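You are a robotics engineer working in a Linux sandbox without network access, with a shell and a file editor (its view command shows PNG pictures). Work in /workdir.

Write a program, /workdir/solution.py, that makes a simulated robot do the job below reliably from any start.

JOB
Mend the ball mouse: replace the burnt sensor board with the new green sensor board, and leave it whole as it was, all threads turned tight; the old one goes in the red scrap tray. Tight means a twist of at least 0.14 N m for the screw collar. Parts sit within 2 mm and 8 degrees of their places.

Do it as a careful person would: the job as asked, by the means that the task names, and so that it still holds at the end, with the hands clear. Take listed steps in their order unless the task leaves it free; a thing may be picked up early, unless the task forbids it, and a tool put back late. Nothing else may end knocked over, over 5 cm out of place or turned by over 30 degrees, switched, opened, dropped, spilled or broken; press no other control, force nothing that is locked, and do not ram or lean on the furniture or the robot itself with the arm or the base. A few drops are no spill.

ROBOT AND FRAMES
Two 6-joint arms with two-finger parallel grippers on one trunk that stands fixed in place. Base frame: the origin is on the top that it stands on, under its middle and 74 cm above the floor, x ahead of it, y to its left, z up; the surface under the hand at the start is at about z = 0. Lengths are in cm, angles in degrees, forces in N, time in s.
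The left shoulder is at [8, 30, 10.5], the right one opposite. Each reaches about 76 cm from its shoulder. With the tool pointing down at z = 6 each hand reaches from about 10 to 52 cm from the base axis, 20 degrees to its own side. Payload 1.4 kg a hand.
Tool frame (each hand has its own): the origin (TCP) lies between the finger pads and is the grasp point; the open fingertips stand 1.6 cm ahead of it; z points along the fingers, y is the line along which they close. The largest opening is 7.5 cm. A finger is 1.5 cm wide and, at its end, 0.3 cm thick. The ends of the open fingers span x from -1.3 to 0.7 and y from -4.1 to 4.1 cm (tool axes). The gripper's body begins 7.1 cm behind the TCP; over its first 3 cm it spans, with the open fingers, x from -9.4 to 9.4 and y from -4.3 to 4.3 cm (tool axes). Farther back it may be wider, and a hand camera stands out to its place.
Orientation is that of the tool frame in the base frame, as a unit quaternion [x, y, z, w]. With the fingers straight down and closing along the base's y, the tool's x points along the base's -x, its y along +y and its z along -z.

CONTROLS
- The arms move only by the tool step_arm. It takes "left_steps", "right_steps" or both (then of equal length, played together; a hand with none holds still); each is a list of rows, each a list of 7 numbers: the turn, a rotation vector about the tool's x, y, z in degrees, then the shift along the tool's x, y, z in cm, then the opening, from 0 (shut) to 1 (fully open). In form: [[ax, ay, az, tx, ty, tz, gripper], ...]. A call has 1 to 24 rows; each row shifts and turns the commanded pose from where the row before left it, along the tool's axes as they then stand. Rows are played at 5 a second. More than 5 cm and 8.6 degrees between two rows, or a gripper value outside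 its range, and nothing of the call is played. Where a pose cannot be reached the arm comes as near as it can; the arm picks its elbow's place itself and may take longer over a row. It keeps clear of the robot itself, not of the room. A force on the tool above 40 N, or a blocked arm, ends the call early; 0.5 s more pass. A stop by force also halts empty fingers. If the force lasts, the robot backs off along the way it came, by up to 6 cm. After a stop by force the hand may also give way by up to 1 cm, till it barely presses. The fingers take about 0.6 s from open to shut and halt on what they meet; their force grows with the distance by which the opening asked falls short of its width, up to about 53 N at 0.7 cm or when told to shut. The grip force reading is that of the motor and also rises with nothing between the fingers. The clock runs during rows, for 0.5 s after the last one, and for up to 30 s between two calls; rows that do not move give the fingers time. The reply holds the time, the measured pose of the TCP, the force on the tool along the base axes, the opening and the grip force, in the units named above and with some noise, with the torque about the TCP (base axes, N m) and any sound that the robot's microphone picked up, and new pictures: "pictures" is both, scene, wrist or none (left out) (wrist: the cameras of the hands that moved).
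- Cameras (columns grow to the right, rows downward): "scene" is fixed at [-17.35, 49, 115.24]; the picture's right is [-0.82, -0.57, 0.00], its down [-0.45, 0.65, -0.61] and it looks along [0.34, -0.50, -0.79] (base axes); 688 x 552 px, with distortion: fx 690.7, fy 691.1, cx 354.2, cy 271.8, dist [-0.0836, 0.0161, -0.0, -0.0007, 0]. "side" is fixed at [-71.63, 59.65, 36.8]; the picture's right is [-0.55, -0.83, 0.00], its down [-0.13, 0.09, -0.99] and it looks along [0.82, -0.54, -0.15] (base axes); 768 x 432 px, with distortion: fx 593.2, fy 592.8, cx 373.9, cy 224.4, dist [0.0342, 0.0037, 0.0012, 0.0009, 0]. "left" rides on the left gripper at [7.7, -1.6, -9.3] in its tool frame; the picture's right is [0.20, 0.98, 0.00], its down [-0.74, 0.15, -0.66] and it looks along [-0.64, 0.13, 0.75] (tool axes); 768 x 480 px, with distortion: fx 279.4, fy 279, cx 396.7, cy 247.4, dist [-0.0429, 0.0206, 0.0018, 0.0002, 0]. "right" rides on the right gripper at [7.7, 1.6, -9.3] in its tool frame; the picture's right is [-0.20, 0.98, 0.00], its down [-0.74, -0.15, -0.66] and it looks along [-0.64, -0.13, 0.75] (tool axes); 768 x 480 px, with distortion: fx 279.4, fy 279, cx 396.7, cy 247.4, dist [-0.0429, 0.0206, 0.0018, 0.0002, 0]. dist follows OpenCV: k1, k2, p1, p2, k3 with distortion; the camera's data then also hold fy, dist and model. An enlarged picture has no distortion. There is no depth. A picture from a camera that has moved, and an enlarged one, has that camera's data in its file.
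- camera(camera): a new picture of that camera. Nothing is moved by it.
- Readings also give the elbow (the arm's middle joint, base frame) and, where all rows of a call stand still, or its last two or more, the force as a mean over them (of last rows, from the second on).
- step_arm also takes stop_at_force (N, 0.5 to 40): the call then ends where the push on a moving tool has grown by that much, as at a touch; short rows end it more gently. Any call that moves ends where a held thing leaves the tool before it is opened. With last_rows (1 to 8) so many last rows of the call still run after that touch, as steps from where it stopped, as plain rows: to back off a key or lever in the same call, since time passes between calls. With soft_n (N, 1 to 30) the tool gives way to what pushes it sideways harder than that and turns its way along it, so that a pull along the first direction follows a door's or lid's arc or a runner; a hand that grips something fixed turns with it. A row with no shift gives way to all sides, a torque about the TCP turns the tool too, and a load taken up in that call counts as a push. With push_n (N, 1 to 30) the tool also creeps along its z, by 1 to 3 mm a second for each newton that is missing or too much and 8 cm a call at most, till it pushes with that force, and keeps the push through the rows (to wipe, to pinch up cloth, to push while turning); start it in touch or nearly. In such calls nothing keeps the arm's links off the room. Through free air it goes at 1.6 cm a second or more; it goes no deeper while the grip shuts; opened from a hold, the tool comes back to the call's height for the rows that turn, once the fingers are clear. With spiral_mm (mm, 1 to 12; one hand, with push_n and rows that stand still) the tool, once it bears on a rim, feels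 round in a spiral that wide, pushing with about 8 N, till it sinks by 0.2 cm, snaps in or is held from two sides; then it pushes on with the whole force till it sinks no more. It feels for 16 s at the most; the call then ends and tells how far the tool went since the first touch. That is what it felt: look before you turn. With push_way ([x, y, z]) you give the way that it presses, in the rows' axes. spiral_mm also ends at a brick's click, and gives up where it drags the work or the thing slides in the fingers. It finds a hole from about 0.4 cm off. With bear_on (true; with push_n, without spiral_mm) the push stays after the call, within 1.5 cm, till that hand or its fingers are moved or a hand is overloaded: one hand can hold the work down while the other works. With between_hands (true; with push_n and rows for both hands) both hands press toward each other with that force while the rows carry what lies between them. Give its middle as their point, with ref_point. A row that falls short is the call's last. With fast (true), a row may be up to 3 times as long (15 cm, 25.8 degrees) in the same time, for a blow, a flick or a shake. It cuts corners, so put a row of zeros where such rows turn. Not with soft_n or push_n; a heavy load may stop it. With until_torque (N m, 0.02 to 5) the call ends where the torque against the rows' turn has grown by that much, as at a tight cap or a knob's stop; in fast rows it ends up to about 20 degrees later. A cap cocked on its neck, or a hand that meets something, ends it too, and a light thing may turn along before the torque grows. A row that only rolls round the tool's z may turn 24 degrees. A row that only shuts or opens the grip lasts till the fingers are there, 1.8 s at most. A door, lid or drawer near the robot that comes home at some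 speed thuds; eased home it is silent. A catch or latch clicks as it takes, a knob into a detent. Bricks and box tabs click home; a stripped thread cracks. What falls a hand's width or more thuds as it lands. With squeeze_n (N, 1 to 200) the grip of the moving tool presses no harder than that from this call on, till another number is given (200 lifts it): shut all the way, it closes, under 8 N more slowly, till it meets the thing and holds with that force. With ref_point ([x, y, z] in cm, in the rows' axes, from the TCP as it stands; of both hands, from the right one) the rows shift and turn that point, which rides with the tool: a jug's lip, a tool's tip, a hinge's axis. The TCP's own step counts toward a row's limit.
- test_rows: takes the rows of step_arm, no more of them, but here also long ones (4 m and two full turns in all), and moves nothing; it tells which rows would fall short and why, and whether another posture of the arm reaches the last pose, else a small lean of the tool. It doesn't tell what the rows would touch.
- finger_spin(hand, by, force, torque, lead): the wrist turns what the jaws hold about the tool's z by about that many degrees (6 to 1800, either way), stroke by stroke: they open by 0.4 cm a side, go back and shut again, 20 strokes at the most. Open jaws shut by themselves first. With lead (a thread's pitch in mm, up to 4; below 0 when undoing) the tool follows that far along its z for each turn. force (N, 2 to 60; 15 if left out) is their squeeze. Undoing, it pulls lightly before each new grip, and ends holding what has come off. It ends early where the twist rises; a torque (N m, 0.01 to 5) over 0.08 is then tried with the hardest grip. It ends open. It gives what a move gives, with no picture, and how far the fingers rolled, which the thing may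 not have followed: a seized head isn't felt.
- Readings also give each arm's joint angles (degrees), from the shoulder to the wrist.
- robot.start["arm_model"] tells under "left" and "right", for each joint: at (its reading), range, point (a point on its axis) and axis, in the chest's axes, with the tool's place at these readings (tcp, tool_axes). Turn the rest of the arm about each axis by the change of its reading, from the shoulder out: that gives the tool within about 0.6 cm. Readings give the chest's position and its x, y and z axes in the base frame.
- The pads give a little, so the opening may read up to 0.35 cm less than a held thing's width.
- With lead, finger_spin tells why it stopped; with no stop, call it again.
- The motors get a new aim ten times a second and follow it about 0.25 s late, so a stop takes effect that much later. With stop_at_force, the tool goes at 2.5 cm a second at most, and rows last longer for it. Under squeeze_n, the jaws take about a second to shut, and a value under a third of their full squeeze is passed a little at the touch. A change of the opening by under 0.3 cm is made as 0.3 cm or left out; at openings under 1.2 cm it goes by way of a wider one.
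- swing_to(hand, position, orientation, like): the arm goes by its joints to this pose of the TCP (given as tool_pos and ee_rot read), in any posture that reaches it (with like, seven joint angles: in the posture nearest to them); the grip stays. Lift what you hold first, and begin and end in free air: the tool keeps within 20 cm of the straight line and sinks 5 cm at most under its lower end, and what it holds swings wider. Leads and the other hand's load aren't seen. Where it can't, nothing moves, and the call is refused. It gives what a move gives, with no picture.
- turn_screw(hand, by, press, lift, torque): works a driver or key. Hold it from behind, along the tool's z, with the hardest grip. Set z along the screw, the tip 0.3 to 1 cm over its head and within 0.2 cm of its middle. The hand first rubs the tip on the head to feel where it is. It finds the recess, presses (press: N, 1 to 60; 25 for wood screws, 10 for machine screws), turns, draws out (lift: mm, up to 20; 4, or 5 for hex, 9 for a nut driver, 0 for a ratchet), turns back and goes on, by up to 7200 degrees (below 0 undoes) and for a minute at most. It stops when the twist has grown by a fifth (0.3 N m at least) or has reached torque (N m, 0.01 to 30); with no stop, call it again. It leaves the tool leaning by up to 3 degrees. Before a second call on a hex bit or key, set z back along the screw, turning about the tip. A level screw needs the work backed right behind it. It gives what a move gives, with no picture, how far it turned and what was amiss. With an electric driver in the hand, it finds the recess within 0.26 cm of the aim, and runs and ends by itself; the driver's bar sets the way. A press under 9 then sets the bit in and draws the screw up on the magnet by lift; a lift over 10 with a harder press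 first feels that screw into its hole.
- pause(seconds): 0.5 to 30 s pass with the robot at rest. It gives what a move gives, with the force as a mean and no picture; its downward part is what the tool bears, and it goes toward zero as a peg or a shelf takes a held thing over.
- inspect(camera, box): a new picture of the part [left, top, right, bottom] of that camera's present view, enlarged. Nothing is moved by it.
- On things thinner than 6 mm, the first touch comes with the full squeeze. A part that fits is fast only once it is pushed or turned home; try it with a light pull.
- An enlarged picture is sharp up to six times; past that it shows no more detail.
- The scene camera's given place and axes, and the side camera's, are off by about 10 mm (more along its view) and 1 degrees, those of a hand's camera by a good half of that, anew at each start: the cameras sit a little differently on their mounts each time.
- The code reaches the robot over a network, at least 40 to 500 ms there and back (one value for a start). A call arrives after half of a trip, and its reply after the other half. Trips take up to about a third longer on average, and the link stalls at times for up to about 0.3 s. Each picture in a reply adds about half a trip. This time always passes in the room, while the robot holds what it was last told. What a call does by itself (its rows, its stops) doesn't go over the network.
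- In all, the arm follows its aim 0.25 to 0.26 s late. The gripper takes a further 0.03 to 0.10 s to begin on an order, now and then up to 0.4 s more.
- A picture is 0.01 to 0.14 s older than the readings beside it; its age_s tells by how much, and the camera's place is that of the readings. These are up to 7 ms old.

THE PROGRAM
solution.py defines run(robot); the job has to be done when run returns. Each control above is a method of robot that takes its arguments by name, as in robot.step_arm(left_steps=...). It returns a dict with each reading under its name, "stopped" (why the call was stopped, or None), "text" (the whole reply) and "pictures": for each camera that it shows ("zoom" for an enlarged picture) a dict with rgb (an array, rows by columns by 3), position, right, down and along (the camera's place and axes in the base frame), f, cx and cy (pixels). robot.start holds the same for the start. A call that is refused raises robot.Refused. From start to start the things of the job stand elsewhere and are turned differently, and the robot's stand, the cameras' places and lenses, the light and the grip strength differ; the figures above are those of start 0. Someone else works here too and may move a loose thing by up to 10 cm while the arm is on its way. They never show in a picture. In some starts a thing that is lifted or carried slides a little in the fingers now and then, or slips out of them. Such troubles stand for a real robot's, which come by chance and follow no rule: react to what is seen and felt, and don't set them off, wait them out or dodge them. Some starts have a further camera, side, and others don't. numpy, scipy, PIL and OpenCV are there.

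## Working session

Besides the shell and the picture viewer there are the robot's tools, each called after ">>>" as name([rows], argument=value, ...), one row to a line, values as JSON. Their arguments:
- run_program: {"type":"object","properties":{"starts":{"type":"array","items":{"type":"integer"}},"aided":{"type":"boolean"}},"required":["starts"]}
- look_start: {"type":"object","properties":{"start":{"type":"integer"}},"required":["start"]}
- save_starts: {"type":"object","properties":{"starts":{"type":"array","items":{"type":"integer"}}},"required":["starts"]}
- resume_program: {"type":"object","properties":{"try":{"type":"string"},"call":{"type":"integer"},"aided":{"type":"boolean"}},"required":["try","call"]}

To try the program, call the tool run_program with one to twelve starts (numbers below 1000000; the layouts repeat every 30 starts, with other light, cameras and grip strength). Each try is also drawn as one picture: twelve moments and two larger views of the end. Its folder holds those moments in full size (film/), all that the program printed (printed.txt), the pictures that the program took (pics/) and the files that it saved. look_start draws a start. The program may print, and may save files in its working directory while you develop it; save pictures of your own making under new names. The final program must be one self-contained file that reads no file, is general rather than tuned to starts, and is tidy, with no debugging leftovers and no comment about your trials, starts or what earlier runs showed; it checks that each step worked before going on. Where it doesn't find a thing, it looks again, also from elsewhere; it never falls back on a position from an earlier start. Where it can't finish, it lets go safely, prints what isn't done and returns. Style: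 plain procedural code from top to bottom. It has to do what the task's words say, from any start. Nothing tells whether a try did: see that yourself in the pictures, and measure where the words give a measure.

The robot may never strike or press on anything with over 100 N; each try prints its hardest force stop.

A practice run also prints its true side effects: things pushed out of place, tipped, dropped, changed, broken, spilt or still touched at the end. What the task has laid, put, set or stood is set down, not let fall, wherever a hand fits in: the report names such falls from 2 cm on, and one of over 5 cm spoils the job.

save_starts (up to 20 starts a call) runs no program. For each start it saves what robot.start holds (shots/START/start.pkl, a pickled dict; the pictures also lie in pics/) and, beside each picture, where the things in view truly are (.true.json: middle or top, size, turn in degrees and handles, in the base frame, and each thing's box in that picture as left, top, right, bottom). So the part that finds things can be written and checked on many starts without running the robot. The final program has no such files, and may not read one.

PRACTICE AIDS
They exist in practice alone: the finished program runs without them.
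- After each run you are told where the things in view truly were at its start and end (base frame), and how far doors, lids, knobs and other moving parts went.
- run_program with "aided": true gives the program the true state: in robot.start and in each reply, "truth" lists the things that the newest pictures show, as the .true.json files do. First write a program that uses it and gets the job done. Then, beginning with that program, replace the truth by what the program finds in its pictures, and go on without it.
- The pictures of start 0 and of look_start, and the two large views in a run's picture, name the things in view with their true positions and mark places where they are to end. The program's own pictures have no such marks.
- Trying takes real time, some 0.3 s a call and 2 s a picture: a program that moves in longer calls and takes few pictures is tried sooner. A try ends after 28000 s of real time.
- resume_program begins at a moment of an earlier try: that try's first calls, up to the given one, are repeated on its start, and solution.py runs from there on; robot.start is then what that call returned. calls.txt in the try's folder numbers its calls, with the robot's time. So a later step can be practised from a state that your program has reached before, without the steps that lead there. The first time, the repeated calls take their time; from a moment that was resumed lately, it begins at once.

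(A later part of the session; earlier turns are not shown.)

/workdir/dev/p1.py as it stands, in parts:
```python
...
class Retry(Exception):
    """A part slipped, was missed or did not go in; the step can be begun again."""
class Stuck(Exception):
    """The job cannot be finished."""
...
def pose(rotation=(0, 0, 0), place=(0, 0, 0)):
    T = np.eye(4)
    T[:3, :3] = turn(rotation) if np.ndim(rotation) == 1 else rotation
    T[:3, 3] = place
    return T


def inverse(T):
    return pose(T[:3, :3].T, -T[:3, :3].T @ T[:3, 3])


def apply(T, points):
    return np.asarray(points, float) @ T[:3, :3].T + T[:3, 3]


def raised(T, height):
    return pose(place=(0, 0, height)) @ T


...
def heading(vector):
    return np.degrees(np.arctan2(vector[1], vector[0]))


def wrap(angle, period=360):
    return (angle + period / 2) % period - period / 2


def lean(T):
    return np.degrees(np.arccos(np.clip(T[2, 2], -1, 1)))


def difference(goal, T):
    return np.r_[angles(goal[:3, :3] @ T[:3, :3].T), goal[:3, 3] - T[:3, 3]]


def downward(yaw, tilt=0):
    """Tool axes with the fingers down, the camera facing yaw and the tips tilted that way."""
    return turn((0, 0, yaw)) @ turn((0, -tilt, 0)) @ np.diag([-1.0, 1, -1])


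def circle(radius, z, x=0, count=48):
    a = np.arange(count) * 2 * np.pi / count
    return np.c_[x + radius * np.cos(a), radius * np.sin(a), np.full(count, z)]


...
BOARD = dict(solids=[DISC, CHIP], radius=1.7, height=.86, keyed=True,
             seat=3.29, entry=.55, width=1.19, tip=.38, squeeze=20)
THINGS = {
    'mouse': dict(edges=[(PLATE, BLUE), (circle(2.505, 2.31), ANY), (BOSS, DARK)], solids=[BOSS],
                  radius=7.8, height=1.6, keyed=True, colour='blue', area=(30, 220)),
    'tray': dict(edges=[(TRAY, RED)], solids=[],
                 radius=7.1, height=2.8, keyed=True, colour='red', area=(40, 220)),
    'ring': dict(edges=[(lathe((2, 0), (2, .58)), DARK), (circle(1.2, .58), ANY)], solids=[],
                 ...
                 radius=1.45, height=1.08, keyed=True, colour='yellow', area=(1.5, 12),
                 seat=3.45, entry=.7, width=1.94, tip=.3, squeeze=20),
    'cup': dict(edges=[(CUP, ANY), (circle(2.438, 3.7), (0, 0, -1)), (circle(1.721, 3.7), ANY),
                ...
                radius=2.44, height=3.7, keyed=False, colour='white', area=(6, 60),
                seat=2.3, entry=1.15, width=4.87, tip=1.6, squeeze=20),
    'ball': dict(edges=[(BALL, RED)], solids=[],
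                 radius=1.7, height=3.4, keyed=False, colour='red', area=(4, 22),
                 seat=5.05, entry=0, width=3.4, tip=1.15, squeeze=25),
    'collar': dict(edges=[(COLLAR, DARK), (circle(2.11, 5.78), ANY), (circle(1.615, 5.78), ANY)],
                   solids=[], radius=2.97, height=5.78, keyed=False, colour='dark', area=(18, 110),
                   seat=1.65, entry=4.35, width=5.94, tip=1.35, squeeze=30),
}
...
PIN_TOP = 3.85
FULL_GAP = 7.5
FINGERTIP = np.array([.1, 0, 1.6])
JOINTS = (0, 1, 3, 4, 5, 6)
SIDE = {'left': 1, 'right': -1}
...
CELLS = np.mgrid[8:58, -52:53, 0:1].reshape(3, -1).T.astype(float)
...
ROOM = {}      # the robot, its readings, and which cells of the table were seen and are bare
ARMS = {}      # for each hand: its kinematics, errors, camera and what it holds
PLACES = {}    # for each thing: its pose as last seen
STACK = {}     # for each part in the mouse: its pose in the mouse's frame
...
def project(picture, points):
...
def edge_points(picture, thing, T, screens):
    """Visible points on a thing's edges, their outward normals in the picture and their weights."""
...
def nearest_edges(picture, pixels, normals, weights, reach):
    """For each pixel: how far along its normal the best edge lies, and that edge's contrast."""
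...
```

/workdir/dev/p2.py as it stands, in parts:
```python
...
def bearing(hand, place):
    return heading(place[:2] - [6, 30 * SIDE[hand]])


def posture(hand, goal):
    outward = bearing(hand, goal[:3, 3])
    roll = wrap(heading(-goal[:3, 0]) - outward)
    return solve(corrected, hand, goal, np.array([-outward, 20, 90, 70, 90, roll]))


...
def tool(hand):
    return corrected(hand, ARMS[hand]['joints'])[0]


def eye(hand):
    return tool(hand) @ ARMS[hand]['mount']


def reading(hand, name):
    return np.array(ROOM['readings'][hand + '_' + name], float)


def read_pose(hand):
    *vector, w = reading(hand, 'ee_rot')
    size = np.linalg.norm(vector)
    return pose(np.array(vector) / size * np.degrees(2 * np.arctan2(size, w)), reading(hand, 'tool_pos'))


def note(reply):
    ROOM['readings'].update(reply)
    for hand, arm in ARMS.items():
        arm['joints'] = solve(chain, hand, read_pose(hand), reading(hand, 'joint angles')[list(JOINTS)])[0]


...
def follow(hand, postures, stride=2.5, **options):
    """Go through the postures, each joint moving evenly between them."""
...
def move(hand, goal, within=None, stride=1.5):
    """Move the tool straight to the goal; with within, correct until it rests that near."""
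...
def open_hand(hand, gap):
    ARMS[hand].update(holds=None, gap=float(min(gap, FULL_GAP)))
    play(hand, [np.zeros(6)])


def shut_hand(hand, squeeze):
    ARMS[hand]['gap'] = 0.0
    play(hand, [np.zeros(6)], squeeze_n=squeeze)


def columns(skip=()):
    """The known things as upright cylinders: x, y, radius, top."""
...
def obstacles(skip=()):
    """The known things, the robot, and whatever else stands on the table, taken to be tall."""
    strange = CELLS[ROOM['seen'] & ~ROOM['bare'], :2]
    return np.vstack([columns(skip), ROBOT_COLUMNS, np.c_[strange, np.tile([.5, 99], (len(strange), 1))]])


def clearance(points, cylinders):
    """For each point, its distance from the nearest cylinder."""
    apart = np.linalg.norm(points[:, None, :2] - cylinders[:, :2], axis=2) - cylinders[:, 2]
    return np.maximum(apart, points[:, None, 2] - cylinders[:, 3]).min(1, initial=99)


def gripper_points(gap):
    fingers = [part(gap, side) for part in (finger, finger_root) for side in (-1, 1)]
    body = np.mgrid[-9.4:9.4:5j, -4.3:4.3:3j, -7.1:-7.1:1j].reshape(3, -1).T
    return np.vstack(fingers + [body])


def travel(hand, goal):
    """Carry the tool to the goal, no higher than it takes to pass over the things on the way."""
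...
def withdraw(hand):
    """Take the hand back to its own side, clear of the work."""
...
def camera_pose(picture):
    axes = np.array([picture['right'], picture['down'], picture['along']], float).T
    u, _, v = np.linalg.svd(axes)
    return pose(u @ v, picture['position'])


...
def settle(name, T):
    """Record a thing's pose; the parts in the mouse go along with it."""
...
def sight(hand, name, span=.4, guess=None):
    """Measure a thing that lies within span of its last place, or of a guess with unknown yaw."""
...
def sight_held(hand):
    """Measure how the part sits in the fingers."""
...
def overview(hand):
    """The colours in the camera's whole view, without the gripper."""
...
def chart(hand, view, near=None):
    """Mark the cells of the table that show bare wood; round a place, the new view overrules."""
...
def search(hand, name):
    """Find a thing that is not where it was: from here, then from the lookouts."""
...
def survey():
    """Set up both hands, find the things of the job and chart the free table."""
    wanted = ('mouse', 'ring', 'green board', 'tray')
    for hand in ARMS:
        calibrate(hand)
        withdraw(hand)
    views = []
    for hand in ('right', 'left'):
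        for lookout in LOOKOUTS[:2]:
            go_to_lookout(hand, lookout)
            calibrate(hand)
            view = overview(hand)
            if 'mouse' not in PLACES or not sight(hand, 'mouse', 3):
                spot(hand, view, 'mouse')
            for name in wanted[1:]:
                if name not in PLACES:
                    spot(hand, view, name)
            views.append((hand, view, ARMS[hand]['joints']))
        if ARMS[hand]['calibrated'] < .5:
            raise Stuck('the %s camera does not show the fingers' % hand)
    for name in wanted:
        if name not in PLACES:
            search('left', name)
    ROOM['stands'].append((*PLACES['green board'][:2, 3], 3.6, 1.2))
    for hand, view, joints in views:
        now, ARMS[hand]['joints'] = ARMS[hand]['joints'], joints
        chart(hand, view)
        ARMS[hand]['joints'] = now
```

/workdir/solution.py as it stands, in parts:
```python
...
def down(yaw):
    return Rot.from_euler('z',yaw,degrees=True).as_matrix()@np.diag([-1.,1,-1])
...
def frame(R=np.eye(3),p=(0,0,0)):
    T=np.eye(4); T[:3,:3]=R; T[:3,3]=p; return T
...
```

```bash
cd /workdir; cat > dev/p3.py <<'EOF'


# ---------------------------------------------------------------- picking and placing

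def grasp_of(name, yaw, tilt):
    """The part's pose in the tool frame when it is gripped at this yaw and tilt."""
    axes = downward(yaw, tilt)
    tip = THINGS[name]['tip'] + .6 * np.sin(np.radians(tilt))
    return inverse(pose(axes, [0, 0, tip] - axes @ FINGERTIP))


def stack_top(without=None):
    return max([PIN_TOP] + [seat[2, 3] + THINGS[name]['height'] for name, seat in STACK.items() if name != without])


def headroom(name, where):
    """How far a part has to rise to come clear of the place where it rests."""
    if where == 'mouse':
        return stack_top(name) - THINGS[name]['seat'] + .7
    return 1.5 if where == 'table' else THINGS[where]['height'] + 1


def awkwardness(hand, name, where, T):
    """A cost for holding a part with the tool at T: for nearness to joint limits and to other things."""
    slack = min(posture(hand, raised(T, height))[1] for height in (0, headroom(name, where)))
    if slack < 3:
        return np.inf
    skip = [name, where] + (list(STACK) if where == 'mouse' else [])
    points = apply(T, gripper_points(min(THINGS[name]['width'] + 1.5, FULL_GAP)))
    room = clearance(points[points[:, 2] > T[2, 3]], obstacles(skip)).min()
    return max(0, 4 - room) ** 2 / 4 + max(0, 15 - slack) / 10 + np.hypot(T[0, 3] - 6, T[1, 3] - 30 * SIDE[hand]) / 10


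def free_spot(hand, name):
    """A place on the bare table that is well clear of everything and near the mouse."""
    reach = np.hypot(*(CELLS[:, :2] - [6, 30 * SIDE[hand]]).T)
    spots = CELLS[ROOM['bare'] & (reach > 19) & (reach < 37) & (CELLS[:, 0] > 13) & (CELLS[:, 0] < 38)]
    if len(spots):
        unseen = CELLS[~ROOM['seen'] & ~ROOM['bare']]
        room = np.minimum(clearance(spots, obstacles([name])),
                          clearance(spots, np.c_[unseen[:, :2], np.tile([-4, 99], (len(unseen), 1))]))
        room -= THINGS[name]['radius']
        best = np.argmax(np.minimum(room, 6) - .06 * np.linalg.norm(spots - PLACES['mouse'][:3, 3], axis=1))
        if room[best] > 2:
            return spots[best]
    return None


def anchor(where):
    return np.eye(4) if where == 'table' else PLACES[where]


def best_berth(hand, name, where, grasp):
    """The cost and the pose, in the frame of its destination, at which to put a part down."""
    if where == 'table':
        place = free_spot(hand, name)
    else:
        place = (0, 0, {'mouse': THINGS[name]['seat'], 'tray': .4, 'ring': .1}[where])
    if place is None:
        return np.inf, None
    yaws = range(0, 360, 180 if where == 'mouse' and THINGS[name]['keyed'] else 30)
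    berths = [pose((0, 0, yaw), place) for yaw in yaws]
    return min(((awkwardness(hand, name, where, anchor(where) @ berth @ inverse(grasp)), berth)
                for berth in berths), key=lambda option: option[0])


def choose_grasp(name, where):
    """The hand and grasp that suit both taking the part and putting it at its destination."""
    source = 'mouse' if name in STACK else 'table'
    yaws = range(0, 360, 180 if THINGS[name]['keyed'] else 30)
    options = []
    for hand in ARMS:
        for tilt in (0,) if name == 'collar' else (0, 10, 20):
            cost, grasp = min(((awkwardness(hand, name, source, PLACES[name] @ inverse(grasp)), grasp)
                               for grasp in (grasp_of(name, yaw, tilt) for yaw in yaws)),
                              key=lambda option: option[0])
            if cost < np.inf:
                onward = min(best_berth(hand, name, where, grasp)[0], 100)
                options.append((cost + onward + tilt / 10 + ARMS[hand]['away'] / 2, hand, grasp))
    if not options:
        raise Stuck('the %s is out of reach' % name)
    return min(options, key=lambda option: option[0])[1:]


def locate(hand, name, span):
    """Measure a thing where it should be; if it has gone, find it and begin the step again."""
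    target = 'mouse' if name in STACK else name
    if not sight(hand, target, span) and not sight(hand, target, span + 1.5):
        move(hand, raised(tool(hand), 3))
        search(hand, target)
        raise Retry('the %s was not at its place' % target)
    if name in STACK:
        sight(hand, name)


def held_offset(hand, berth):
    """The held part's place, reckoned from a berth in the mouse."""
    return (inverse(PLACES['mouse'] @ berth) @ tool(hand) @ ARMS[hand]['grasp'])[:3, 3]


def lift_out(hand, name):
    """Draw the gripped part straight up out of the mouse."""
    arm, berth = ARMS[hand], STACK.pop(name)
    top = headroom(name, 'mouse') + THINGS[name]['seat'] - berth[2, 3]
    for height in np.linspace(0, top, int(top) + 2)[1:]:
        sight(hand, 'mouse')
        move(hand, PLACES['mouse'] @ raised(berth, height) @ inverse(arm['grasp']))
        if height < 1.2:
            move(hand, PLACES['mouse'] @ raised(berth, height) @ inverse(arm['grasp']))
            if sight(hand, 'mouse') and held_offset(hand, berth)[2] < height / 3:
                touch_down(hand, 1.5)
                let_go(hand, name)
                STACK[name] = berth
                raise Retry('the %s did not come off' % name)


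def pick(hand, name, grasp):
    thing, arm = THINGS[name], ARMS[hand]
    top = stack_top() - PLACES[name][2, 3] if name in STACK else thing['height']
    clear = top - thing['tip']

    def aim(height):
        return raised(PLACES[name], height) @ inverse(grasp)

    open_hand(hand, thing['width'] + 1.6)
    travel(hand, aim(clear + 3))
    locate(hand, name, 2.5)
    move(hand, aim(clear + .8), within=.25)
    locate(hand, name, .6)
    for _ in range(3):
        move(hand, aim(0), within=.08)
        locate(hand, name, .4)
        if np.linalg.norm(difference(aim(0), tool(hand))[3:]) < .12:
            break
    shut_hand(hand, thing['squeeze'])
    if abs(reading(hand, 'finger_gap') - thing['width'] + .1) > .35:
        let_go(hand, name)
        move(hand, raised(tool(hand), clear + 3))
        search(hand, name)
        raise Retry('the grip missed the %s' % name)
    arm.update(holds=name, grasp=grasp)
    sight_held(hand)
    if name in STACK:
        lift_out(hand, name)
    else:
        move(hand, raised(tool(hand), 2))


def touch_down(hand, farthest):
    """Lower the held part until the arm lags behind its orders, then ease off."""
    start, ordered = tool(hand), 0
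    while ordered < farthest:
        here = tool(hand)
        move(hand, raised(start, here[2, 3] - start[2, 3] - .2))
        ordered += .2
        lag = ordered - (start[2, 3] - tool(hand)[2, 3])
        if lag > .5:
            move(hand, raised(tool(hand), lag - .2))
            return


def let_go(hand, name):
    PLACES[name] = tool(hand) @ ARMS[hand]['grasp'] if ARMS[hand]['holds'] else PLACES[name]
    open_hand(hand, THINGS[name]['width'] + 1.6)


def insert(hand, name, berth):
    """Lower the held part into the mouse by sight, centring it anew above each ledge it has to pass."""
    thing, arm = THINGS[name], ARMS[hand]

    def aim(height):
        return PLACES['mouse'] @ raised(berth, height) @ inverse(arm['grasp'])

    move(hand, aim(thing['ledges'][0] + .6), within=.15)
    sight_held(hand)
    lag, waits = 0, 0
    for _ in range(45):
        locate(hand, 'mouse', .4)
        x, y, z = held_offset(hand, berth)
        ledge = next((ledge for ledge in thing['ledges'] if z > ledge - .08), None)
        if z < .06 or lag > .6:
            sight_held(hand)
            z = held_offset(hand, berth)[2]
            if z < thing['home']:
                move(hand, raised(tool(hand), max(0, lag - .2)))
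                return
            move(hand, aim(z + .5), within=.15)
            lag, waits = 0, 0
            continue
        if ledge is None:
            height = max(z - .4, -.15)
        elif z > ledge + .45 or np.hypot(x, y) > .04 + .008 * waits and z > ledge + .08:
            height, waits = max(z - .8, ledge + .22), waits + 1
        else:
            height, waits = z - .35, 0
        move(hand, aim(height))
        lag = max(0, lag + held_offset(hand, berth)[2] - height - .04) if height < z - .1 else lag
    raise Retry('the %s does not go in' % name)


def seated(name, height=.15):
    """Whether a part, as last measured, sits in its place in the mouse."""
    seat = STACK[name]
    slack = 1.5 if name == 'ball' else 1
    return (np.hypot(*seat[:2, 3]) < .15 * slack and seat[2, 3] - THINGS[name]['seat'] < height * slack
            and (name == 'ball' or lean(seat) < 4)
            and (not THINGS[name]['keyed'] or abs(wrap(heading(seat[:, 0]), 180)) < 7))


def place(hand, name, where):
    """Put the held part at its destination, let go, and look whether it is there."""
    thing, arm = THINGS[name], ARMS[hand]
    sight_held(hand)
    cost, berth = best_berth(hand, name, where, arm['grasp'])
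    if cost == np.inf and where != 'table':
        place(hand, name, 'table')
        raise Retry('the %s needs another grip' % name)
    if cost == np.inf:
        raise Stuck('there is no room for the %s' % name)

    def aim(height):
        return anchor(where) @ raised(berth, height) @ inverse(arm['grasp'])

    travel(hand, aim(headroom(name, where) + 1.3))
    if where == 'table':
        chart(hand, overview(hand), berth[:2, 3])
        if clearance(berth[None, :3, 3], obstacles([name]))[0] < thing['radius'] + .5:
            raise Retry('the place for the %s is taken' % name)
    else:
        locate(hand, where, 2.5)
        move(hand, aim(headroom(name, where) + .5), within=.3)
        locate(hand, where, .6)
    sight_held(hand)
    if where == 'mouse' and thing['ledges']:
        insert(hand, name, berth)
    else:
        move(hand, aim(.9 if where == 'table' else .5), within=.12)
        touch_down(hand, 2.6)
    let_go(hand, name)
    if where == 'mouse':
        STACK[name] = berth
    move(hand, raised(tool(hand), max(thing['height'], stack_top() - thing['seat'] if where == 'mouse' else 0)
                      - thing['tip'] + 1))
    if where != 'table':
        locate(hand, where, .6)
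    if not sight(hand, name, .8):
        search(hand, name)
    if where == 'mouse':
        arrived = name in STACK and seated(name, thing['home'])
    else:
        offset = (inverse(anchor(where) @ berth) @ PLACES[name])[:3, 3]
        arrived = where == 'table' or np.linalg.norm(offset) < (3 if where == 'tray' else .6)
    if not arrived:
        raise Retry('the %s is not in its place' % name)


def transfer(name, where):
    """Take a part to the mouse, the tray, the ring or a free place on the table."""
    for _ in range(8):
        hand = next((hand for hand in ARMS if ARMS[hand]['holds'] == name), None)
        try:
            if hand is None:
                hand, grasp = choose_grasp(name, where)
                pick(hand, name, grasp)
            place(hand, name, where)
            print('%s: put %s the %s' % (name, 'on' if where in ('table', 'ring') else 'in', where))
            return
        except Retry as trouble:
            print('again:', trouble)
            if ARMS[hand]['holds'] and reading(hand, 'finger_gap') < THINGS[name]['width'] - .6:
                let_go(hand, name)
                move(hand, raised(tool(hand), 4))
                search(hand, name)
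    raise Stuck('the %s could not be put on the %s' % (name, where))


# ---------------------------------------------------------------- the screw collar

def collar_grip(yaw):
    """The tool's pose round the collar, at a yaw of the base frame."""
    mouse = PLACES['mouse']
    collar = mouse @ pose((0, 0, yaw - heading(mouse[:, 0])), (0, 0, THINGS['collar']['seat'] + .2))
    return collar @ inverse(grasp_of('collar', 0, 0))


def collar_sweep():
    """The hand that turns the collar, and the widest range of yaws that is free for it."""
    hand = 'left' if PLACES['mouse'][1, 3] > 0 else 'right'
    things = obstacles(['mouse', *STACK])
    best, run = [], []
    for yaw in bearing(hand, PLACES['mouse'][:3, 3]) + np.arange(-95, 96, 10):
        T = collar_grip(yaw)
        free = posture(hand, T)[1] > 3 and clearance(apply(T, gripper_points(FULL_GAP)), things).min() > -1
        run = run + [yaw] if free else []
        best = max(best, run, key=len)
    if len(best) < 5:
        raise Stuck('there is no room to turn the collar')
    return hand, best[0], best[-1]


def tool_yaw(hand):
    outward = bearing(hand, PLACES['mouse'][:3, 3])
    return outward + wrap(heading(-tool(hand)[:3, 0]) - outward)


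def roll_to(hand, yaw, press=0, step=7, **options):
    """Turn the tool about the collar's axis, aiming lower by press."""
    start = tool_yaw(hand)
    yaws = np.linspace(start, yaw, int(abs(yaw - start) / step) + 2)[1:]
    return follow(hand, [posture(hand, raised(collar_grip(yaw), -press))[0] for yaw in yaws], **options)


def straddle_collar(hand, yaw):
    """Bring the open fingers round the collar at this yaw; give the collar's height over its seat."""
    if np.linalg.norm(tool(hand)[:3, 3] - collar_grip(yaw)[:3, 3]) > .8:
        open_hand(hand, FULL_GAP)
        travel(hand, raised(collar_grip(yaw), 7.5))
        locate(hand, 'mouse', 2.5)
        move(hand, raised(collar_grip(yaw), 5.5), within=.25)
        locate(hand, 'mouse', .6)
        move(hand, collar_grip(yaw))
    else:
        roll_to(hand, yaw)
    locate(hand, 'mouse', .6)
    move(hand, collar_grip(yaw), within=.1)
    locate(hand, 'collar', .4)
    return STACK['collar'][2, 3] - THINGS['collar']['seat']


def unscrew():
    """Turn the collar back, stroke by stroke, until it rises no more."""
    heights = []
    for _ in range(24):
        try:
            hand, low, high = collar_sweep()
            heights.append(straddle_collar(hand, low))
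            print('collar', heights[-1])
            strokes = int(np.ceil(180 / (high - low)))
            if (len(heights) > strokes and heights[-1] - heights[0] > .15
                    and heights[-1] - heights[-1 - strokes] < .04):
                move(hand, raised(tool(hand), 6))
                return
            shut_hand(hand, THINGS['collar']['squeeze'])
            roll_to(hand, high, press=-.1)
            open_hand(hand, FULL_GAP)
        except Retry as trouble:
            print('again:', trouble)
    raise Stuck('the collar does not come loose')


def screw_on():
    for _ in range(7):
        hand, low, high = collar_sweep()
        height = straddle_collar(hand, high)
        print('collar', height, heading(PLACES['mouse'][:, 0]))
        shut_hand(hand, THINGS['collar']['squeeze'])
        stopped = roll_to(hand, low, press=.5, until_torque=.15)
        print(stopped, tool_yaw(hand) - high, reading(hand, 'ft_torque'), reading(hand, 'force'), ROOM['readings']['text'][-300:])
        move(hand, collar_grip(tool_yaw(hand)))
        open_hand(hand, FULL_GAP)
    move(hand, raised(tool(hand), 7))


# ---------------------------------------------------------------- the job

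def begin(robot):
    start = robot.start
    ROOM.update(robot=robot, readings={}, stands=[], seen=np.zeros(len(CELLS), bool), bare=np.zeros(len(CELLS), bool))
    for hand in SIDE:
        model = start['arm_model'][hand]
        axes, points, zero, limits = (np.array(model[key], float)[list(JOINTS)]
                                      for key in ('axis', 'point', 'at', 'range'))
        u, _, v = np.linalg.svd(np.transpose(model['tool_axes']))
        ARMS[hand] = {
            'chest': pose(np.transpose(start['chest axes']), start['chest position']),
            'axes': axes / np.linalg.norm(axes, axis=1)[:, None], 'points': points, 'zero': zero,
            'limits': limits.T, 'tool': pose(u @ v, model['tcp']),
            'errors': np.zeros(17), 'landmark': None, 'learnt at': zero,
            'doubt': np.diag([1.5] * 3 + [2] * 3 + [.7] * 5 + [.3] * 3 + [1] * 3) ** 2,
            'calibrated': 0, 'gap': FULL_GAP, 'holds': None, 'away': True}
    note(start)
    for hand, arm in ARMS.items():
        arm['mount'] = arm['read mount'] = inverse(read_pose(hand)) @ camera_pose(start['pictures'][hand])


def run(robot):
    begin(robot)
    survey()
    for name in ('burnt board', 'lens', 'cup', 'ball', 'collar'):
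        STACK[name] = pose(place=(0, 0, THINGS[name]['seat']))
    settle('mouse', PLACES['mouse'])
    unscrew()
    for name, where in (('collar', 'table'), ('ball', 'ring'), ('cup', 'table'), ('lens', 'table'),
                        ('burnt board', 'tray'), ('green board', 'mouse'), ('lens', 'mouse'),
                        ('cup', 'mouse'), ('ball', 'mouse'), ('collar', 'mouse')):
        transfer(name, where)
    screw_on()
    for hand in ARMS:
        withdraw(hand)
EOF
python - <<'EOF'
import re
s=open('/workdir/dev/p1.py').read()
s=s.replace("seat=3.29, entry=.55,","seat=3.29, ledges=[.55], home=.15,").replace("seat=3.45, entry=.7,","seat=3.45, ledges=[.7], home=.15,").replace("seat=2.3, entry=1.15,","seat=2.3, ledges=[1.15, .45], home=.2,").replace("seat=5.05, entry=0,","seat=5.05, ledges=[], home=.3,").replace("seat=1.65, entry=4.35,","seat=1.65, ledges=[4.35, .66], home=.55,")
open('/workdir/dev/p1.py','w').write(s)
s=open('/workdir/dev/p2.py').read()
s=s.replace("""    for name in wanted:
        if name not in PLACES:
            search('left', name)
""","""    for name in wanted:
        if name not in PLACES:
            search('left', name)
""")
open('/workdir/dev/p2.py','w').write(s)
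EOF
cat > dev/debug.py <<'EOF'


# ======== development wrapper (never part of the final file)
import pickle as _pk, traceback as _tb, time as _tm
np.set_printoptions(precision=2, suppress=True, linewidth=200)
_D = dict(n=0, pic=0, log=open('dbg.txt', 'w'), fits=[])
def _p(*a):
    print('[%d %.0fs]' % (_D['n'], ROOM['readings'].get('time', 0)), *a, file=_D['log'], flush=True)
class _Robot:
    def __init__(s, r): s.r = r; s.start = r.start; s.Refused = r.Refused
    def __getattr__(s, k):
        f = getattr(s.r, k)
        def g(**kw):
            _D['n'] += 1; r = f(**kw)
            if r.get('stopped'): _p('STOPPED', r['stopped'])
            ex = [l for l in r['text'].split('\n') if l and not l.startswith(('left', 'right', 'chest', 'time'))]
            if k == 'step_arm' and ex: _p('TEXT', ex)
            return r
        return g
_fit = fit
def fit(picture, thing, T, screens, spread):
    T1, q = _fit(picture, thing, T, screens, spread)
    name = next((n for n, t in THINGS.items() if t is thing), 'fingers')
    _D['fits'].append((_D['n'], name, T, T1, q, {k: v for k, v in picture.items() if k not in ('rgb', 'soft')}, [(at, m, solid.astype(np.float16)) for solid, at, m in screens[:4]], {n: T.copy() for n, T in PLACES.items()}))
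    _D['q'] = q
    try:
        P, N, W = edge_points(picture, thing, T1, screens); uv = project(picture, apply(T1, P)); off, g = nearest_edges(picture, uv, N, W, 3)
        im = (255 * (picture['rgb'] / 255.) ** .7).astype(np.uint8)
        for u, ok in zip(uv, (np.abs(off) < 1.5) & (g > .026)):
            cv2.circle(im, tuple((u * 16).round().astype(int)), 20, (0, 255, 0) if ok else (255, 0, 255), -1, cv2.LINE_AA, 4)
        cv2.imwrite('f%04d_%s_%02d.jpg' % (_D['n'], name.split()[0], q * 99), im[..., ::-1], [cv2.IMWRITE_JPEG_QUALITY, 80])
    except Exception: pass
    return T1, q
def _pz(T): return '%s yaw %.1f lean %.1f' % (T[:3, 3], heading(T[:, 0]), lean(T))
def _wrap(name, after):
    f = globals()[name]
    def g(*a, **k):
        r = f(*a, **k); after(r, *a, **k); return r
    globals()[name] = g
_wrap('sight', lambda r, h, n, span=.4, guess=None: _p('sight', h, n, span, r, 'q %.2f' % _D.get('q', 0), (_pz(STACK[n]) + ' in mouse' if n in STACK else _pz(PLACES[n])) if r else ''))
_wrap('sight_held', lambda r, h: _p('held', ARMS[h]['holds'], r, 'q %.2f' % _D['q'], ARMS[h]['grasp'][:3, 3], 'up', ARMS[h]['grasp'][:2, 2] * 57.3, 'gap', reading(h, 'finger_gap')))
_wrap('calibrate', lambda r, h: _p('calibrate', h, 'q %.2f' % _D['q'], ARMS[h]['mount'][:3, 3], ARMS[h]['read mount'][:3, 3]))
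_wrap('choose_grasp', lambda r, n, w: _p('GRASP', n, w, r[0], 'tilt %.0f' % (180 - lean(r[1])), 'yaw %.0f' % heading(-(PLACES[n] @ inverse(r[1]))[:3, 0])))
_wrap('held_offset', lambda r, h, b: _p('  offset', r, 'F', reading(h, 'force')))
_wrap('let_go', lambda r, h, n: _p('let go', n, _pz(PLACES[n])))
_wrap('touch_down', lambda r, h, f: _p('touched', _pz(tool(h) @ ARMS[h]['grasp']), 'F', reading(h, 'force')))
_wrap('travel', lambda r, h, g: _p('travel', h, tool(h)[:3, 3], 'goal', g[:3, 3]))
_wrap('shut_hand', lambda r, h, s: _p('shut', reading(h, 'finger_gap'), reading(h, 'gripper_force'), 'F', reading(h, 'force')))
def _map():
    im = np.zeros((50, 105, 3), np.uint8); im[ROOM['seen'].reshape(50, 105)] = (0, 0, 255); im[ROOM['bare'].reshape(50, 105)] = (120, 170, 200)
    im = cv2.resize(im, None, fx=6, fy=6, interpolation=cv2.INTER_NEAREST)
    for x, y, r, t in columns(): cv2.circle(im, (int((y + 52.5) * 6), int((x - 7.5) * 6)), int(r * 6), (255, 255, 255), 1)
    cv2.imwrite('map%04d.png' % _D['n'], im[::-1, ::-1])
def _snap(tag):
    _pk.dump((ARMS, PLACES, STACK, {k: v for k, v in ROOM.items() if k in ('seen', 'bare', 'stands')}), open('state%04d_%s.pkl' % (_D['n'], tag.replace(' ', '')), 'wb'))
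_wrap('survey', lambda r: (_map(), _p('errors', *[a['errors'] for a in ARMS.values()])))
_wrap('transfer', lambda r, n, w: (_p('DONE', n, w), _snap(n + '_' + w)))
_run = run
def run(robot):
    t = _tm.time()
    try: _run(_Robot(robot))
    except Exception: print(_tb.format_exc()[-900:])
    _map(); _p('errors', *[a['errors'] for a in ARMS.values()]); print('real time %.0f cpu %.0f' % (_tm.time() - t, _tm.process_time()))
    _pk.dump(_D['fits'], open('fits.pkl', 'wb'))
EOF
cat > dev/mk.sh <<'EOF'
#!/bin/bash
cd /workdir; if [ "$1" = final ]; then cat dev/p1.py dev/p2.py dev/p3.py > solution.py; else cat dev/p1.py dev/p2.py dev/p3.py dev/debug.py $1 > solution.py; fi; cat dev/p1.py dev/p2.py dev/p3.py > dev/sol.py; python -c "
import sys,time; sys.path.insert(0,'dev'); t=time.time(); import sol; print('ok',round(time.time()-t,2))"; wc -l dev/sol.py
EOF
chmod +x dev/mk.sh; dev/mk.sh
```

```text
ok 0.39
1187 dev/sol.py
```

>>> run_program(starts=[23], aided=true)

```text
start 23: the program ran to its end; ended at 541 s after 607 calls; force stops 0; side effects: none; picture: runs/014_start23/film.png
truly, at the start (base frame, cm): green sensor board middle [38.8, 16.3, 1.6], turned -51.0 degrees; red ball middle [25.8, 1.0, 6.7], turned -90.0 degrees; screw collar middle [25.8, 1.0, 4.6], turned -90.0 degrees; red scrap tray top [27.1, -26.9, 0.4], turned -91.0 degrees; scrap tray middle [27.1, -26.9, 1.4], turned -91.0 degrees; sensor rest middle [38.8, 16.3, 0.6], turned -51.0 degrees; ball ring middle [23.8, 20.0, 0.3], turned -90.0 degrees; leaflet middle [55.9, -9.7, 13.3], turned -86.0 degrees; thumb nut middle [35.8, 58.5, 0.6], turned -90.0 degrees; mouse base middle [25.8, 1.0, 1.9], turned -90.0 degrees
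truly, at the end (base frame, cm): green sensor board middle [38.8, 16.3, 1.6], turned -51.0 degrees; yellow lens middle [18.3, 13.2, 0.5], turned -149.0 degrees; bearing cup middle [26.5, 36.0, 1.9], turned -179.0 degrees; red ball middle [23.8, 20.0, 1.8], turned -55.0 degrees; screw collar middle [34.3, 27.0, 3.0], turned 20.0 degrees; burnt sensor board middle [36.2, 38.2, 0.4], turned 1.0 degrees; red scrap tray top [27.1, -26.9, 0.4], turned -91.0 degrees; scrap tray middle [27.1, -26.9, 1.4], turned -91.0 degrees; volume knob middle [28.8, 54.5, 0.8], turned -90.0 degrees; thumb nut middle [35.8, 58.5, 0.6], turned -90.0 degrees; ball ring middle [23.8, 20.0, 0.3], turned -90.0 degrees; sensor rest middle [38.8, 16.3, 0.6], turned -51.0 degrees; mouse base middle [25.7, 1.0, 1.9], turned -90.0 degrees; black ball seat middle [21.3, -69.0, 1.1], turned -94.0 degrees; leaflet middle [55.9, -9.7, 13.3], turned -86.0 degrees; screw vial middle [11.8, -69.0, 2.0], turned -84.0 degrees
collar 0.1531789298913353
collar 0.26019699364345894
collar 0.37259914109680325
collar 0.4625451576342372
collar 0.5619161085615181
collar 0.5444158889033264
collar: put on the table
ball: put on the ring
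cup: put on the table
again: the grip missed the lens
again: the grip missed the lens
again: the grip missed the lens
lens: put on the table
again: a place is out of reach
again: the burnt board needs another grip
again: the burnt board needs another grip
again: the burnt board needs another grip
again: the burnt board needs another grip
again: the burnt board needs another grip
again: the burnt board needs another grip
again: the burnt board needs another grip
Traceback (most recent call last):
  File "solution.py", line 1248, in run
    try: _run(_Robot(robot))
         ~~~~^^^^^^^^^^^^^^^
  File "solution.py", line 1184, in run
    transfer(name, where)
    ~~~~~~~~^^^^^^^^^^^^^
  File "solution.py", line 1225, in g
    r = f(*a, **k); after(r, *a, **k); return r
  File "solution.py", line 1062, in transfer
    raise Stuck('the %s could not be put on the %s' % (name, where))
<run_path>.Stuck: the burnt board could not be put on the tray

real time 648 cpu 28
```

```bash
cd /workdir; wc -l dev/p?.py; R=runs/014_start23; ls $R | grep -v jpg | tr '\n' ' '; grep -v TEXT $R/dbg.txt | cut -c1-170 | sed -n '1,32p'; grep TEXT $R/dbg.txt | cut -c1-200 | head -5
```

```text
  350 dev/p1.py
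  438 dev/p2.py
  399 dev/p3.py
 1187 total
calls.txt dbg.txt film film.png fits.pkl map0027.png map0607.png pics printed.txt solution.py state0148_collar_table.pkl state0196_ball_ring.pkl state0246_cup_table.pkl state0345_lens_table.pkl [1 0s] calibrate left q 0.99 [ 6.91 -1.32 -8.93] [ 7.78 -1.56 -9.32]
[2 2s] travel left [25.19 32.88 15.83] goal [25. 33. 16.]
[3 2s] calibrate right q 0.85 [ 7.44  2.4  -9.1 ] [ 7.72  1.63 -9.47]
[4 4s] travel right [ 25.29 -32.92  15.96] goal [ 25. -33.  16.]
[5 7s] travel right [ 20.81 -21.98  16.16] goal [ 21. -22.  16.]
[6 7s] calibrate right q 0.90 [ 7.43  2.41 -9.09] [ 7.72  1.63 -9.47]
[8 7s] sight right mouse 2.5 True q 0.56 [26.52  0.07  0.04] yaw 91.6 lean 0.1
[9 7s] sight right ring 2.5 False q 0.22 
[10 7s] sight right ring 2.5 False q 0.32 
[11 7s] sight right green board 2.5 True q 0.72 [39.45 16.14  0.8 ] yaw 130.0 lean 1.5
[12 7s] sight right tray 2.5 True q 0.87 [ 28.29 -27.17   0.67] yaw 91.5 lean 2.1
[13 12s] travel right [21.87 -5.11 15.81] goal [22. -5. 16.]
[14 12s] calibrate right q 0.88 [ 7.43  2.41 -9.09] [ 7.72  1.63 -9.47]
[16 12s] sight right mouse 3 True q 0.66 [26.44  1.96  0.01] yaw 94.0 lean 0.3
[17 12s] sight right ring 2.5 True q 0.99 [23.1  20.96 -0.12] yaw 0.0 lean 0.5
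[18 16s] travel right [ 25.15 -33.08  16.04] goal [ 25. -33.  16.]
[19 18s] travel left [21.04 22.03 16.26] goal [21. 22. 16.]
[20 18s] calibrate left q 0.95 [ 6.91 -1.32 -8.93] [ 7.78 -1.56 -9.32]
[22 18s] sight left mouse 3 False q 0.45 
[23 18s] sight left mouse 2.5 False q 0.52 
[24 22s] travel left [21.9   5.04 15.64] goal [22.  5. 16.]
[25 22s] calibrate left q 0.88 [ 6.91 -1.32 -8.93] [ 7.78 -1.56 -9.32]
[27 22s] sight left mouse 3 True q 0.61 [24.41  0.96  0.06] yaw 87.7 lean 0.1
[27 22s] errors [-0.01  0.03  0.3   2.72  0.08  0.01  0.    0.07 -0.23  0.2  -0.   -0.   -0.   -0.11 24.41  0.96 87.71] [ 1.08  0.6  -1.61 -1.71 -0.41 -1.83  0.58 -0.37  
[29 28s] travel left [24.33  1.11 12.6 ] goal [24.32  0.91 12.36]
[30 28s] sight left mouse 2.5 True q 1.00 [24.51  0.84  0.04] yaw 88.4 lean 0.1
[32 29s] sight left mouse 0.6 True q 0.99 [24.59  0.75  0.04] yaw 88.5 lean 0.0
[34 31s] sight left mouse 0.6 True q 1.00 [24.64  0.75  0.01] yaw 88.7 lean 0.1
[36 32s] sight left mouse 0.4 True q 1.00 [24.62  0.72  0.01] yaw 88.6 lean 0.0
[37 32s] sight left collar 0.4 True q 0.88 [ 0.06 -0.01  1.8 ] yaw 0.0 lean 0.4 in mouse
[38 34s] shut 5.77 28.9 F [ 1.5 -4.1  1.4]
[44 49s] sight left mouse 0.6 True q 1.00 [24.58  0.7   0.01] yaw 88.6 lean 0.1
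```

```bash
cd /workdir; R=runs/014_start23; grep -v TEXT $R/dbg.txt | cut -c1-150 | awk '/GRASP collar/{f=1} f' | grep -v "sight left mouse" | sed -n '1,125p'
```

```text
[94 128s] GRASP collar table left tilt 0 yaw -151
[97 131s] travel left [24.46  0.66 13.13] goal [24.45  0.71 13.05]
[99 131s] sight left collar 0.4 True q 0.81 [0.04 0.01 2.25] yaw -0.0 lean 0.4 in mouse
[103 134s] sight left collar 0.4 True q 0.80 [0.05 0.01 2.23] yaw -0.0 lean 0.4 in mouse
[111 140s] sight left collar 0.4 True q 0.80 [0.04 0.02 2.2 ] yaw 0.0 lean 0.5 in mouse
[112 141s] shut 5.8 27.6 F [ 2.4 -5.4  1.6]
[113 141s] held collar True q 0.78 [ 0.08 -0.03  3.01] up [-0.02  0.38] gap 5.8
[117 144s]   offset [0.15 0.07 0.85] F [ 0.3  1.2 -1. ]
[130 150s] held collar True q 0.79 [0.08 0.01 3.01] up [-0.02  0.06] gap 5.8
[133 160s] travel left [33.12 27.06 12.89] goal [33.01 27.08  5.81]
[135 160s] held collar True q 0.80 [ 0.08 -0.    3.01] up [0.01 0.14] gap 5.8
[145 169s] touched [33.14 27.05 -0.05] yaw -29.6 lean 0.4 F [-0.1 -0.8  0.7]
[146 170s] let go collar [33.14 27.05 -0.05] yaw -29.6 lean 0.4
[148 172s] sight left collar 0.8 True q 0.88 [33.16 27.19 -0.07] yaw -29.6 lean 1.3
[148 172s] DONE collar table
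[148 172s] GRASP ball ring left tilt 0 yaw -151
[152 182s] travel left [24.8   0.78 13.04] goal [24.56  0.72 13.05]
[154 182s] sight left ball 0.4 True q 0.88 [-0.05  0.05  5.11] yaw -0.0 lean 0.5 in mouse
[158 185s] sight left ball 0.4 True q 0.81 [-0.07  0.03  5.1 ] yaw -0.0 lean 0.8 in mouse
[162 187s] sight left ball 0.4 False q 0.50 
[166 189s] sight left ball 0.4 False q 0.48 
[169 190s] sight left ball 0.4 True q 0.58 [ 0.08 -0.02  4.68] yaw 0.1 lean 6.3 in mouse
[170 192s] shut 3.25 23.4 F [-0.2  0.6 -0.3]
[171 192s] held ball False q 0.49 [0.1  0.   2.75] up [0. 0.] gap 3.25
[175 195s]   offset [ 0.   -0.04  0.68] F [ 0.1  0.5 -0.2]
[180 197s] held ball True q 0.49 [-0.27  0.01  3.18] up [8.1  3.74] gap 3.25
[182 201s] travel left [22.85 20.75 11.11] goal [22.77 20.92  6.06]
[183 201s] sight left ring 2.5 True q 0.96 [22.83 19.96  0.12] yaw 0.1 lean 0.2
[185 202s] sight left ring 0.6 True q 0.97 [22.7  19.95  0.1 ] yaw 0.1 lean 0.3
[186 202s] held ball True q 0.68 [-0.58 -0.16  2.51] up [30.36  5.  ] gap 3.25
[192 209s] touched [22.75 20.06  0.47] yaw 119.6 lean 0.7 F [-1.4  0.7  0.6]
[193 210s] let go ball [22.75 20.06  0.47] yaw 119.6 lean 0.7
[195 211s] sight left ring 0.6 True q 0.93 [22.71 20.02  0.21] yaw 0.1 lean 0.5
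[196 211s] sight left ball 0.8 True q 0.96 [22.6  20.13  0.54] yaw 119.6 lean 3.5
[196 211s] DONE ball ring
[196 211s] GRASP cup table left tilt 0 yaw -151
[199 217s] travel left [24.56  0.65 10.71] goal [24.56  0.71 10.6 ]
[201 217s] sight left cup 0.4 True q 0.95 [-0.06 -0.05  2.27] yaw -0.0 lean 0.2 in mouse
[204 218s] sight left cup 0.4 True q 0.95 [-0.08  0.03  2.29] yaw -0.0 lean 0.1 in mouse
[212 224s] sight left cup 0.4 True q 0.79 [-0.08 -0.    2.3 ] yaw -0.0 lean 0.1 in mouse
[215 226s] sight left cup 0.4 True q 0.77 [-0.08 -0.    2.29] yaw 0.0 lean 0.1 in mouse
[216 228s] shut 4.73 19.2 F [-0.1 -0.1  0.6]
[217 228s] held cup True q 0.12 [ 0.17 -0.    2.99] up [-0.98  0.45] gap 4.73
[221 230s]   offset [-0.09  0.13  1.03] F [ 0.6 -2.1  0. ]
[226 232s] held cup True q 0.80 [0.07 0.01 3.05] up [-0.15  0.37] gap 4.73
[229 242s] travel left [25.07 36.02  9.74] goal [25.   36.07  5.85]
[231 242s] held cup True q 0.85 [0.06 0.02 3.05] up [-0.03  0.31] gap 4.73
[243 254s] touched [25.09 35.93 -0.25] yaw -0.0 lean 0.1 F [-0.3  1.8  2.2]
[244 255s] let go cup [25.09 35.93 -0.25] yaw -0.0 lean 0.1
[246 256s] sight left cup 0.8 True q 0.96 [25.01 36.14 -0.28] yaw -0.0 lean 1.5
[246 256s] DONE cup table
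[246 256s] GRASP lens table left tilt 0 yaw -91
[250 267s] travel left [24.48  0.95  9.09] goal [24.5   0.81  9.13]
[252 267s] sight left lens 0.4 True q 1.00 [-0.21 -0.01  3.13] yaw 0.1 lean 0.7 in mouse
[256 270s] sight left lens 0.4 True q 0.97 [-0.22 -0.01  3.19] yaw 0.1 lean 0.7 in mouse
[264 275s] sight left lens 0.4 True q 0.80 [-0.12 -0.02  3.34] yaw 1.0 lean 1.3 in mouse
[267 276s] sight left lens 0.4 True q 0.73 [-0.15 -0.04  3.31] yaw 1.0 lean 1.2 in mouse
[268 278s] shut 3.17 19.1 F [ 0.4 -2.   1.2]
[269 279s] let go lens [24.47  0.66  3.32] yaw 89.7 lean 1.3
[272 280s] sight left lens 2.5 True q 0.90 [24.52  0.52  3.03] yaw 83.7 lean 2.0
[272 280s] GRASP lens table left tilt 0 yaw -96
[274 283s] travel left [24.5   0.55  8.93] goal [24.54  0.48  8.72]
[275 283s] sight left lens 2.5 True q 0.96 [24.61  0.75  3.27] yaw 84.8 lean 1.1
[278 286s] sight left lens 0.6 True q 0.93 [24.49  0.68  3.3 ] yaw 86.1 lean 0.4
[283 289s] sight left lens 0.4 True q 0.90 [24.53  0.74  3.39] yaw 85.6 lean 0.8
[286 291s] sight left lens 0.4 True q 0.89 [24.56  0.76  3.32] yaw 86.4 lean 0.6
[287 292s] shut 3.17 17.4 F [0.  0.1 0.1]
[288 293s] let go lens [24.56  0.76  3.32] yaw 86.4 lean 0.6
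[291 295s] sight left lens 2.5 True q 0.95 [24.52  0.82  3.32] yaw 89.7 lean 2.2
[291 295s] GRASP lens table left tilt 0 yaw -90
[293 298s] travel left [24.53  0.59  9.31] goal [24.48  0.65  9.  ]
[294 298s] sight left lens 2.5 True q 0.96 [24.52  0.66  3.18] yaw 88.4 lean 1.2
[297 300s] sight left lens 0.6 True q 0.99 [24.52  0.64  3.16] yaw 89.5 lean 1.0
[304 305s] sight left lens 0.4 True q 0.88 [24.46  0.72  3.36] yaw 88.7 lean 0.9
[305 306s] shut 3.17 19.0 F [ 0.4 -1.3  0.6]
[306 308s] let go lens [24.46  0.72  3.36] yaw 88.7 lean 0.9
[309 309s] sight left lens 2.5 True q 0.94 [24.53  0.67  3.23] yaw 88.9 lean 1.2
[309 309s] GRASP lens table left tilt 0 yaw -91
[311 312s] travel left [24.53  0.53  9.33] goal [24.5   0.54  8.91]
[312 312s] sight left lens 2.5 True q 0.96 [24.51  0.7   3.21] yaw 89.2 lean 2.1
[314 313s] sight left lens 0.6 True q 0.97 [24.44  0.62  3.16] yaw 89.8 lean 0.8
[317 315s] sight left lens 0.4 True q 0.90 [24.52  0.8   3.41] yaw 88.0 lean 0.8
[320 317s] sight left lens 0.4 True q 0.86 [24.51  0.77  3.3 ] yaw 88.6 lean 0.9
[324 320s] sight left lens 0.4 True q 0.87 [24.5   0.81  3.42] yaw 87.7 lean 1.2
[325 322s] shut 1.87 20.0 F [ 0.1  0.1 -0.1]
[326 322s] held lens True q 0.87 [0.1  0.01 1.83] up [-1.18  0.85] gap 1.87
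[328 323s] held lens True q 0.88 [0.08 0.01 1.85] up [-1.2   0.96] gap 1.87
[330 327s] travel left [16.96 12.86  7.91] goal [16.94 13.02  4.66]
[332 327s] held lens True q 0.98 [-0.06  0.07  2.02] up [-0.12 -0.37] gap 1.87
[342 336s] touched [17.03 12.83 -0.21] yaw 29.8 lean 0.2 F [-0.4 -0.5  2.5]
[343 337s] let go lens [17.03 12.83 -0.21] yaw 29.8 lean 0.2
[345 338s] sight left lens 0.8 True q 0.88 [17.03 12.93 -0.19] yaw 30.6 lean 1.9
[345 338s] DONE lens table
[345 338s] GRASP burnt board tray right tilt 0 yaw 89
[348 345s] travel left [24.94 32.83 16.05] goal [25. 33. 16.]
[349 349s] travel right [24.52  0.94  8.85] goal [24.43  0.91  8.75]
[350 349s] sight right mouse 2.5 True q 0.94 [26.16  1.85  0.01] yaw 94.6 lean 0.3
[351 349s] sight right burnt board 0.4 True q 0.95 [0.02 0.04 3.35] yaw -0.2 lean 0.2 in mouse
[351 349s] GRASP burnt board tray left tilt 0 yaw -86
[353 354s] travel right [ 25.01 -32.97  15.78] goal [ 25. -33.  16.]
[354 358s] travel left [26.06  1.95  8.98] goal [26.11  1.77  8.81]
[356 358s] sight left burnt board 0.4 True q 0.91 [0.1  0.1  3.32] yaw 0.1 lean 0.3 in mouse
[359 360s] sight left burnt board 0.4 True q 0.92 [0.05 0.04 3.34] yaw -0.1 lean 0.4 in mouse
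[367 365s] sight left burnt board 0.4 True q 0.93 [0.06 0.03 3.35] yaw 0.2 lean 0.3 in mouse
[371 367s] sight left burnt board 0.4 True q 0.93 [0.08 0.06 3.34] yaw 0.4 lean 0.3 in mouse
[374 368s] sight left burnt board 0.4 True q 0.94 [0.08 0.03 3.35] yaw 0.2 lean 0.3 in mouse
[375 370s] shut 1.14 21.0 F [-2.2  5.2 -0.2]
[376 370s] held burnt board True q 0.97 [0.03 0.03 2.01] up [ 0.41 -0.04] gap 1.14
[380 372s]   offset [-0.03 -0.    0.65] F [-1.4  0.9 -0.1]
[383 374s] held burnt board True q 0.98 [0.01 0.03 2.03] up [ 0.47 -0.02] gap 1.12
[384 374s] held burnt board True q 0.98 [0.01 0.03 2.03] up [0.49 0.03] gap 1.12
[386 380s] travel left [35.29 37.74  9.74] goal [35.03 37.97  4.83]
[388 380s] held burnt board True q 0.98 [-0.01  0.03  2.07] up [0.4  0.21] gap 1.12
[401 392s] touched [35.08 37.98 -0.27] yaw 180.0 lean 0.2 F [0.5 0.2 1.1]
[402 393s] let go burnt board [35.08 37.98 -0.27] yaw 180.0 lean 0.2
[404 394s] sight left burnt board 0.8 True q 1.00 [34.96 37.98 -0.23] yaw 179.9 lean 1.1
[404 394s] GRASP burnt board tray left tilt 0 yaw -0
[407 397s] travel left [35.12 37.98  5.34] goal [35.09 37.97  5.23]
[408 397s] sight left burnt board 2.5 True q 1.00 [35.01 37.99 -0.28] yaw 179.8 lean 1.3
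[411 399s] sight left burnt board 0.6 True q 0.96 [35.02 38.01 -0.28] yaw 179.9 lean 1.0
[414 401s] sight left burnt board 0.4 True q 0.90 [35.02 38.04 -0.26] yaw 180.0 lean 1.0
[415 402s] shut 1.12 21.0 F [4.3 0.1 2.2]
[416 402s] held burnt board True q 1.00 [0.12 0.03 1.98] up [-0.    0.01] gap 1.12
[418 404s] held burnt board True q 0.97 [0.12 0.03 1.99] up [ 0.03 -0.01] gap 1.12
[419 404s] held burnt board True q 0.97 [0.12 0.03 1.99] up [0.02 0.01] gap 1.12
```

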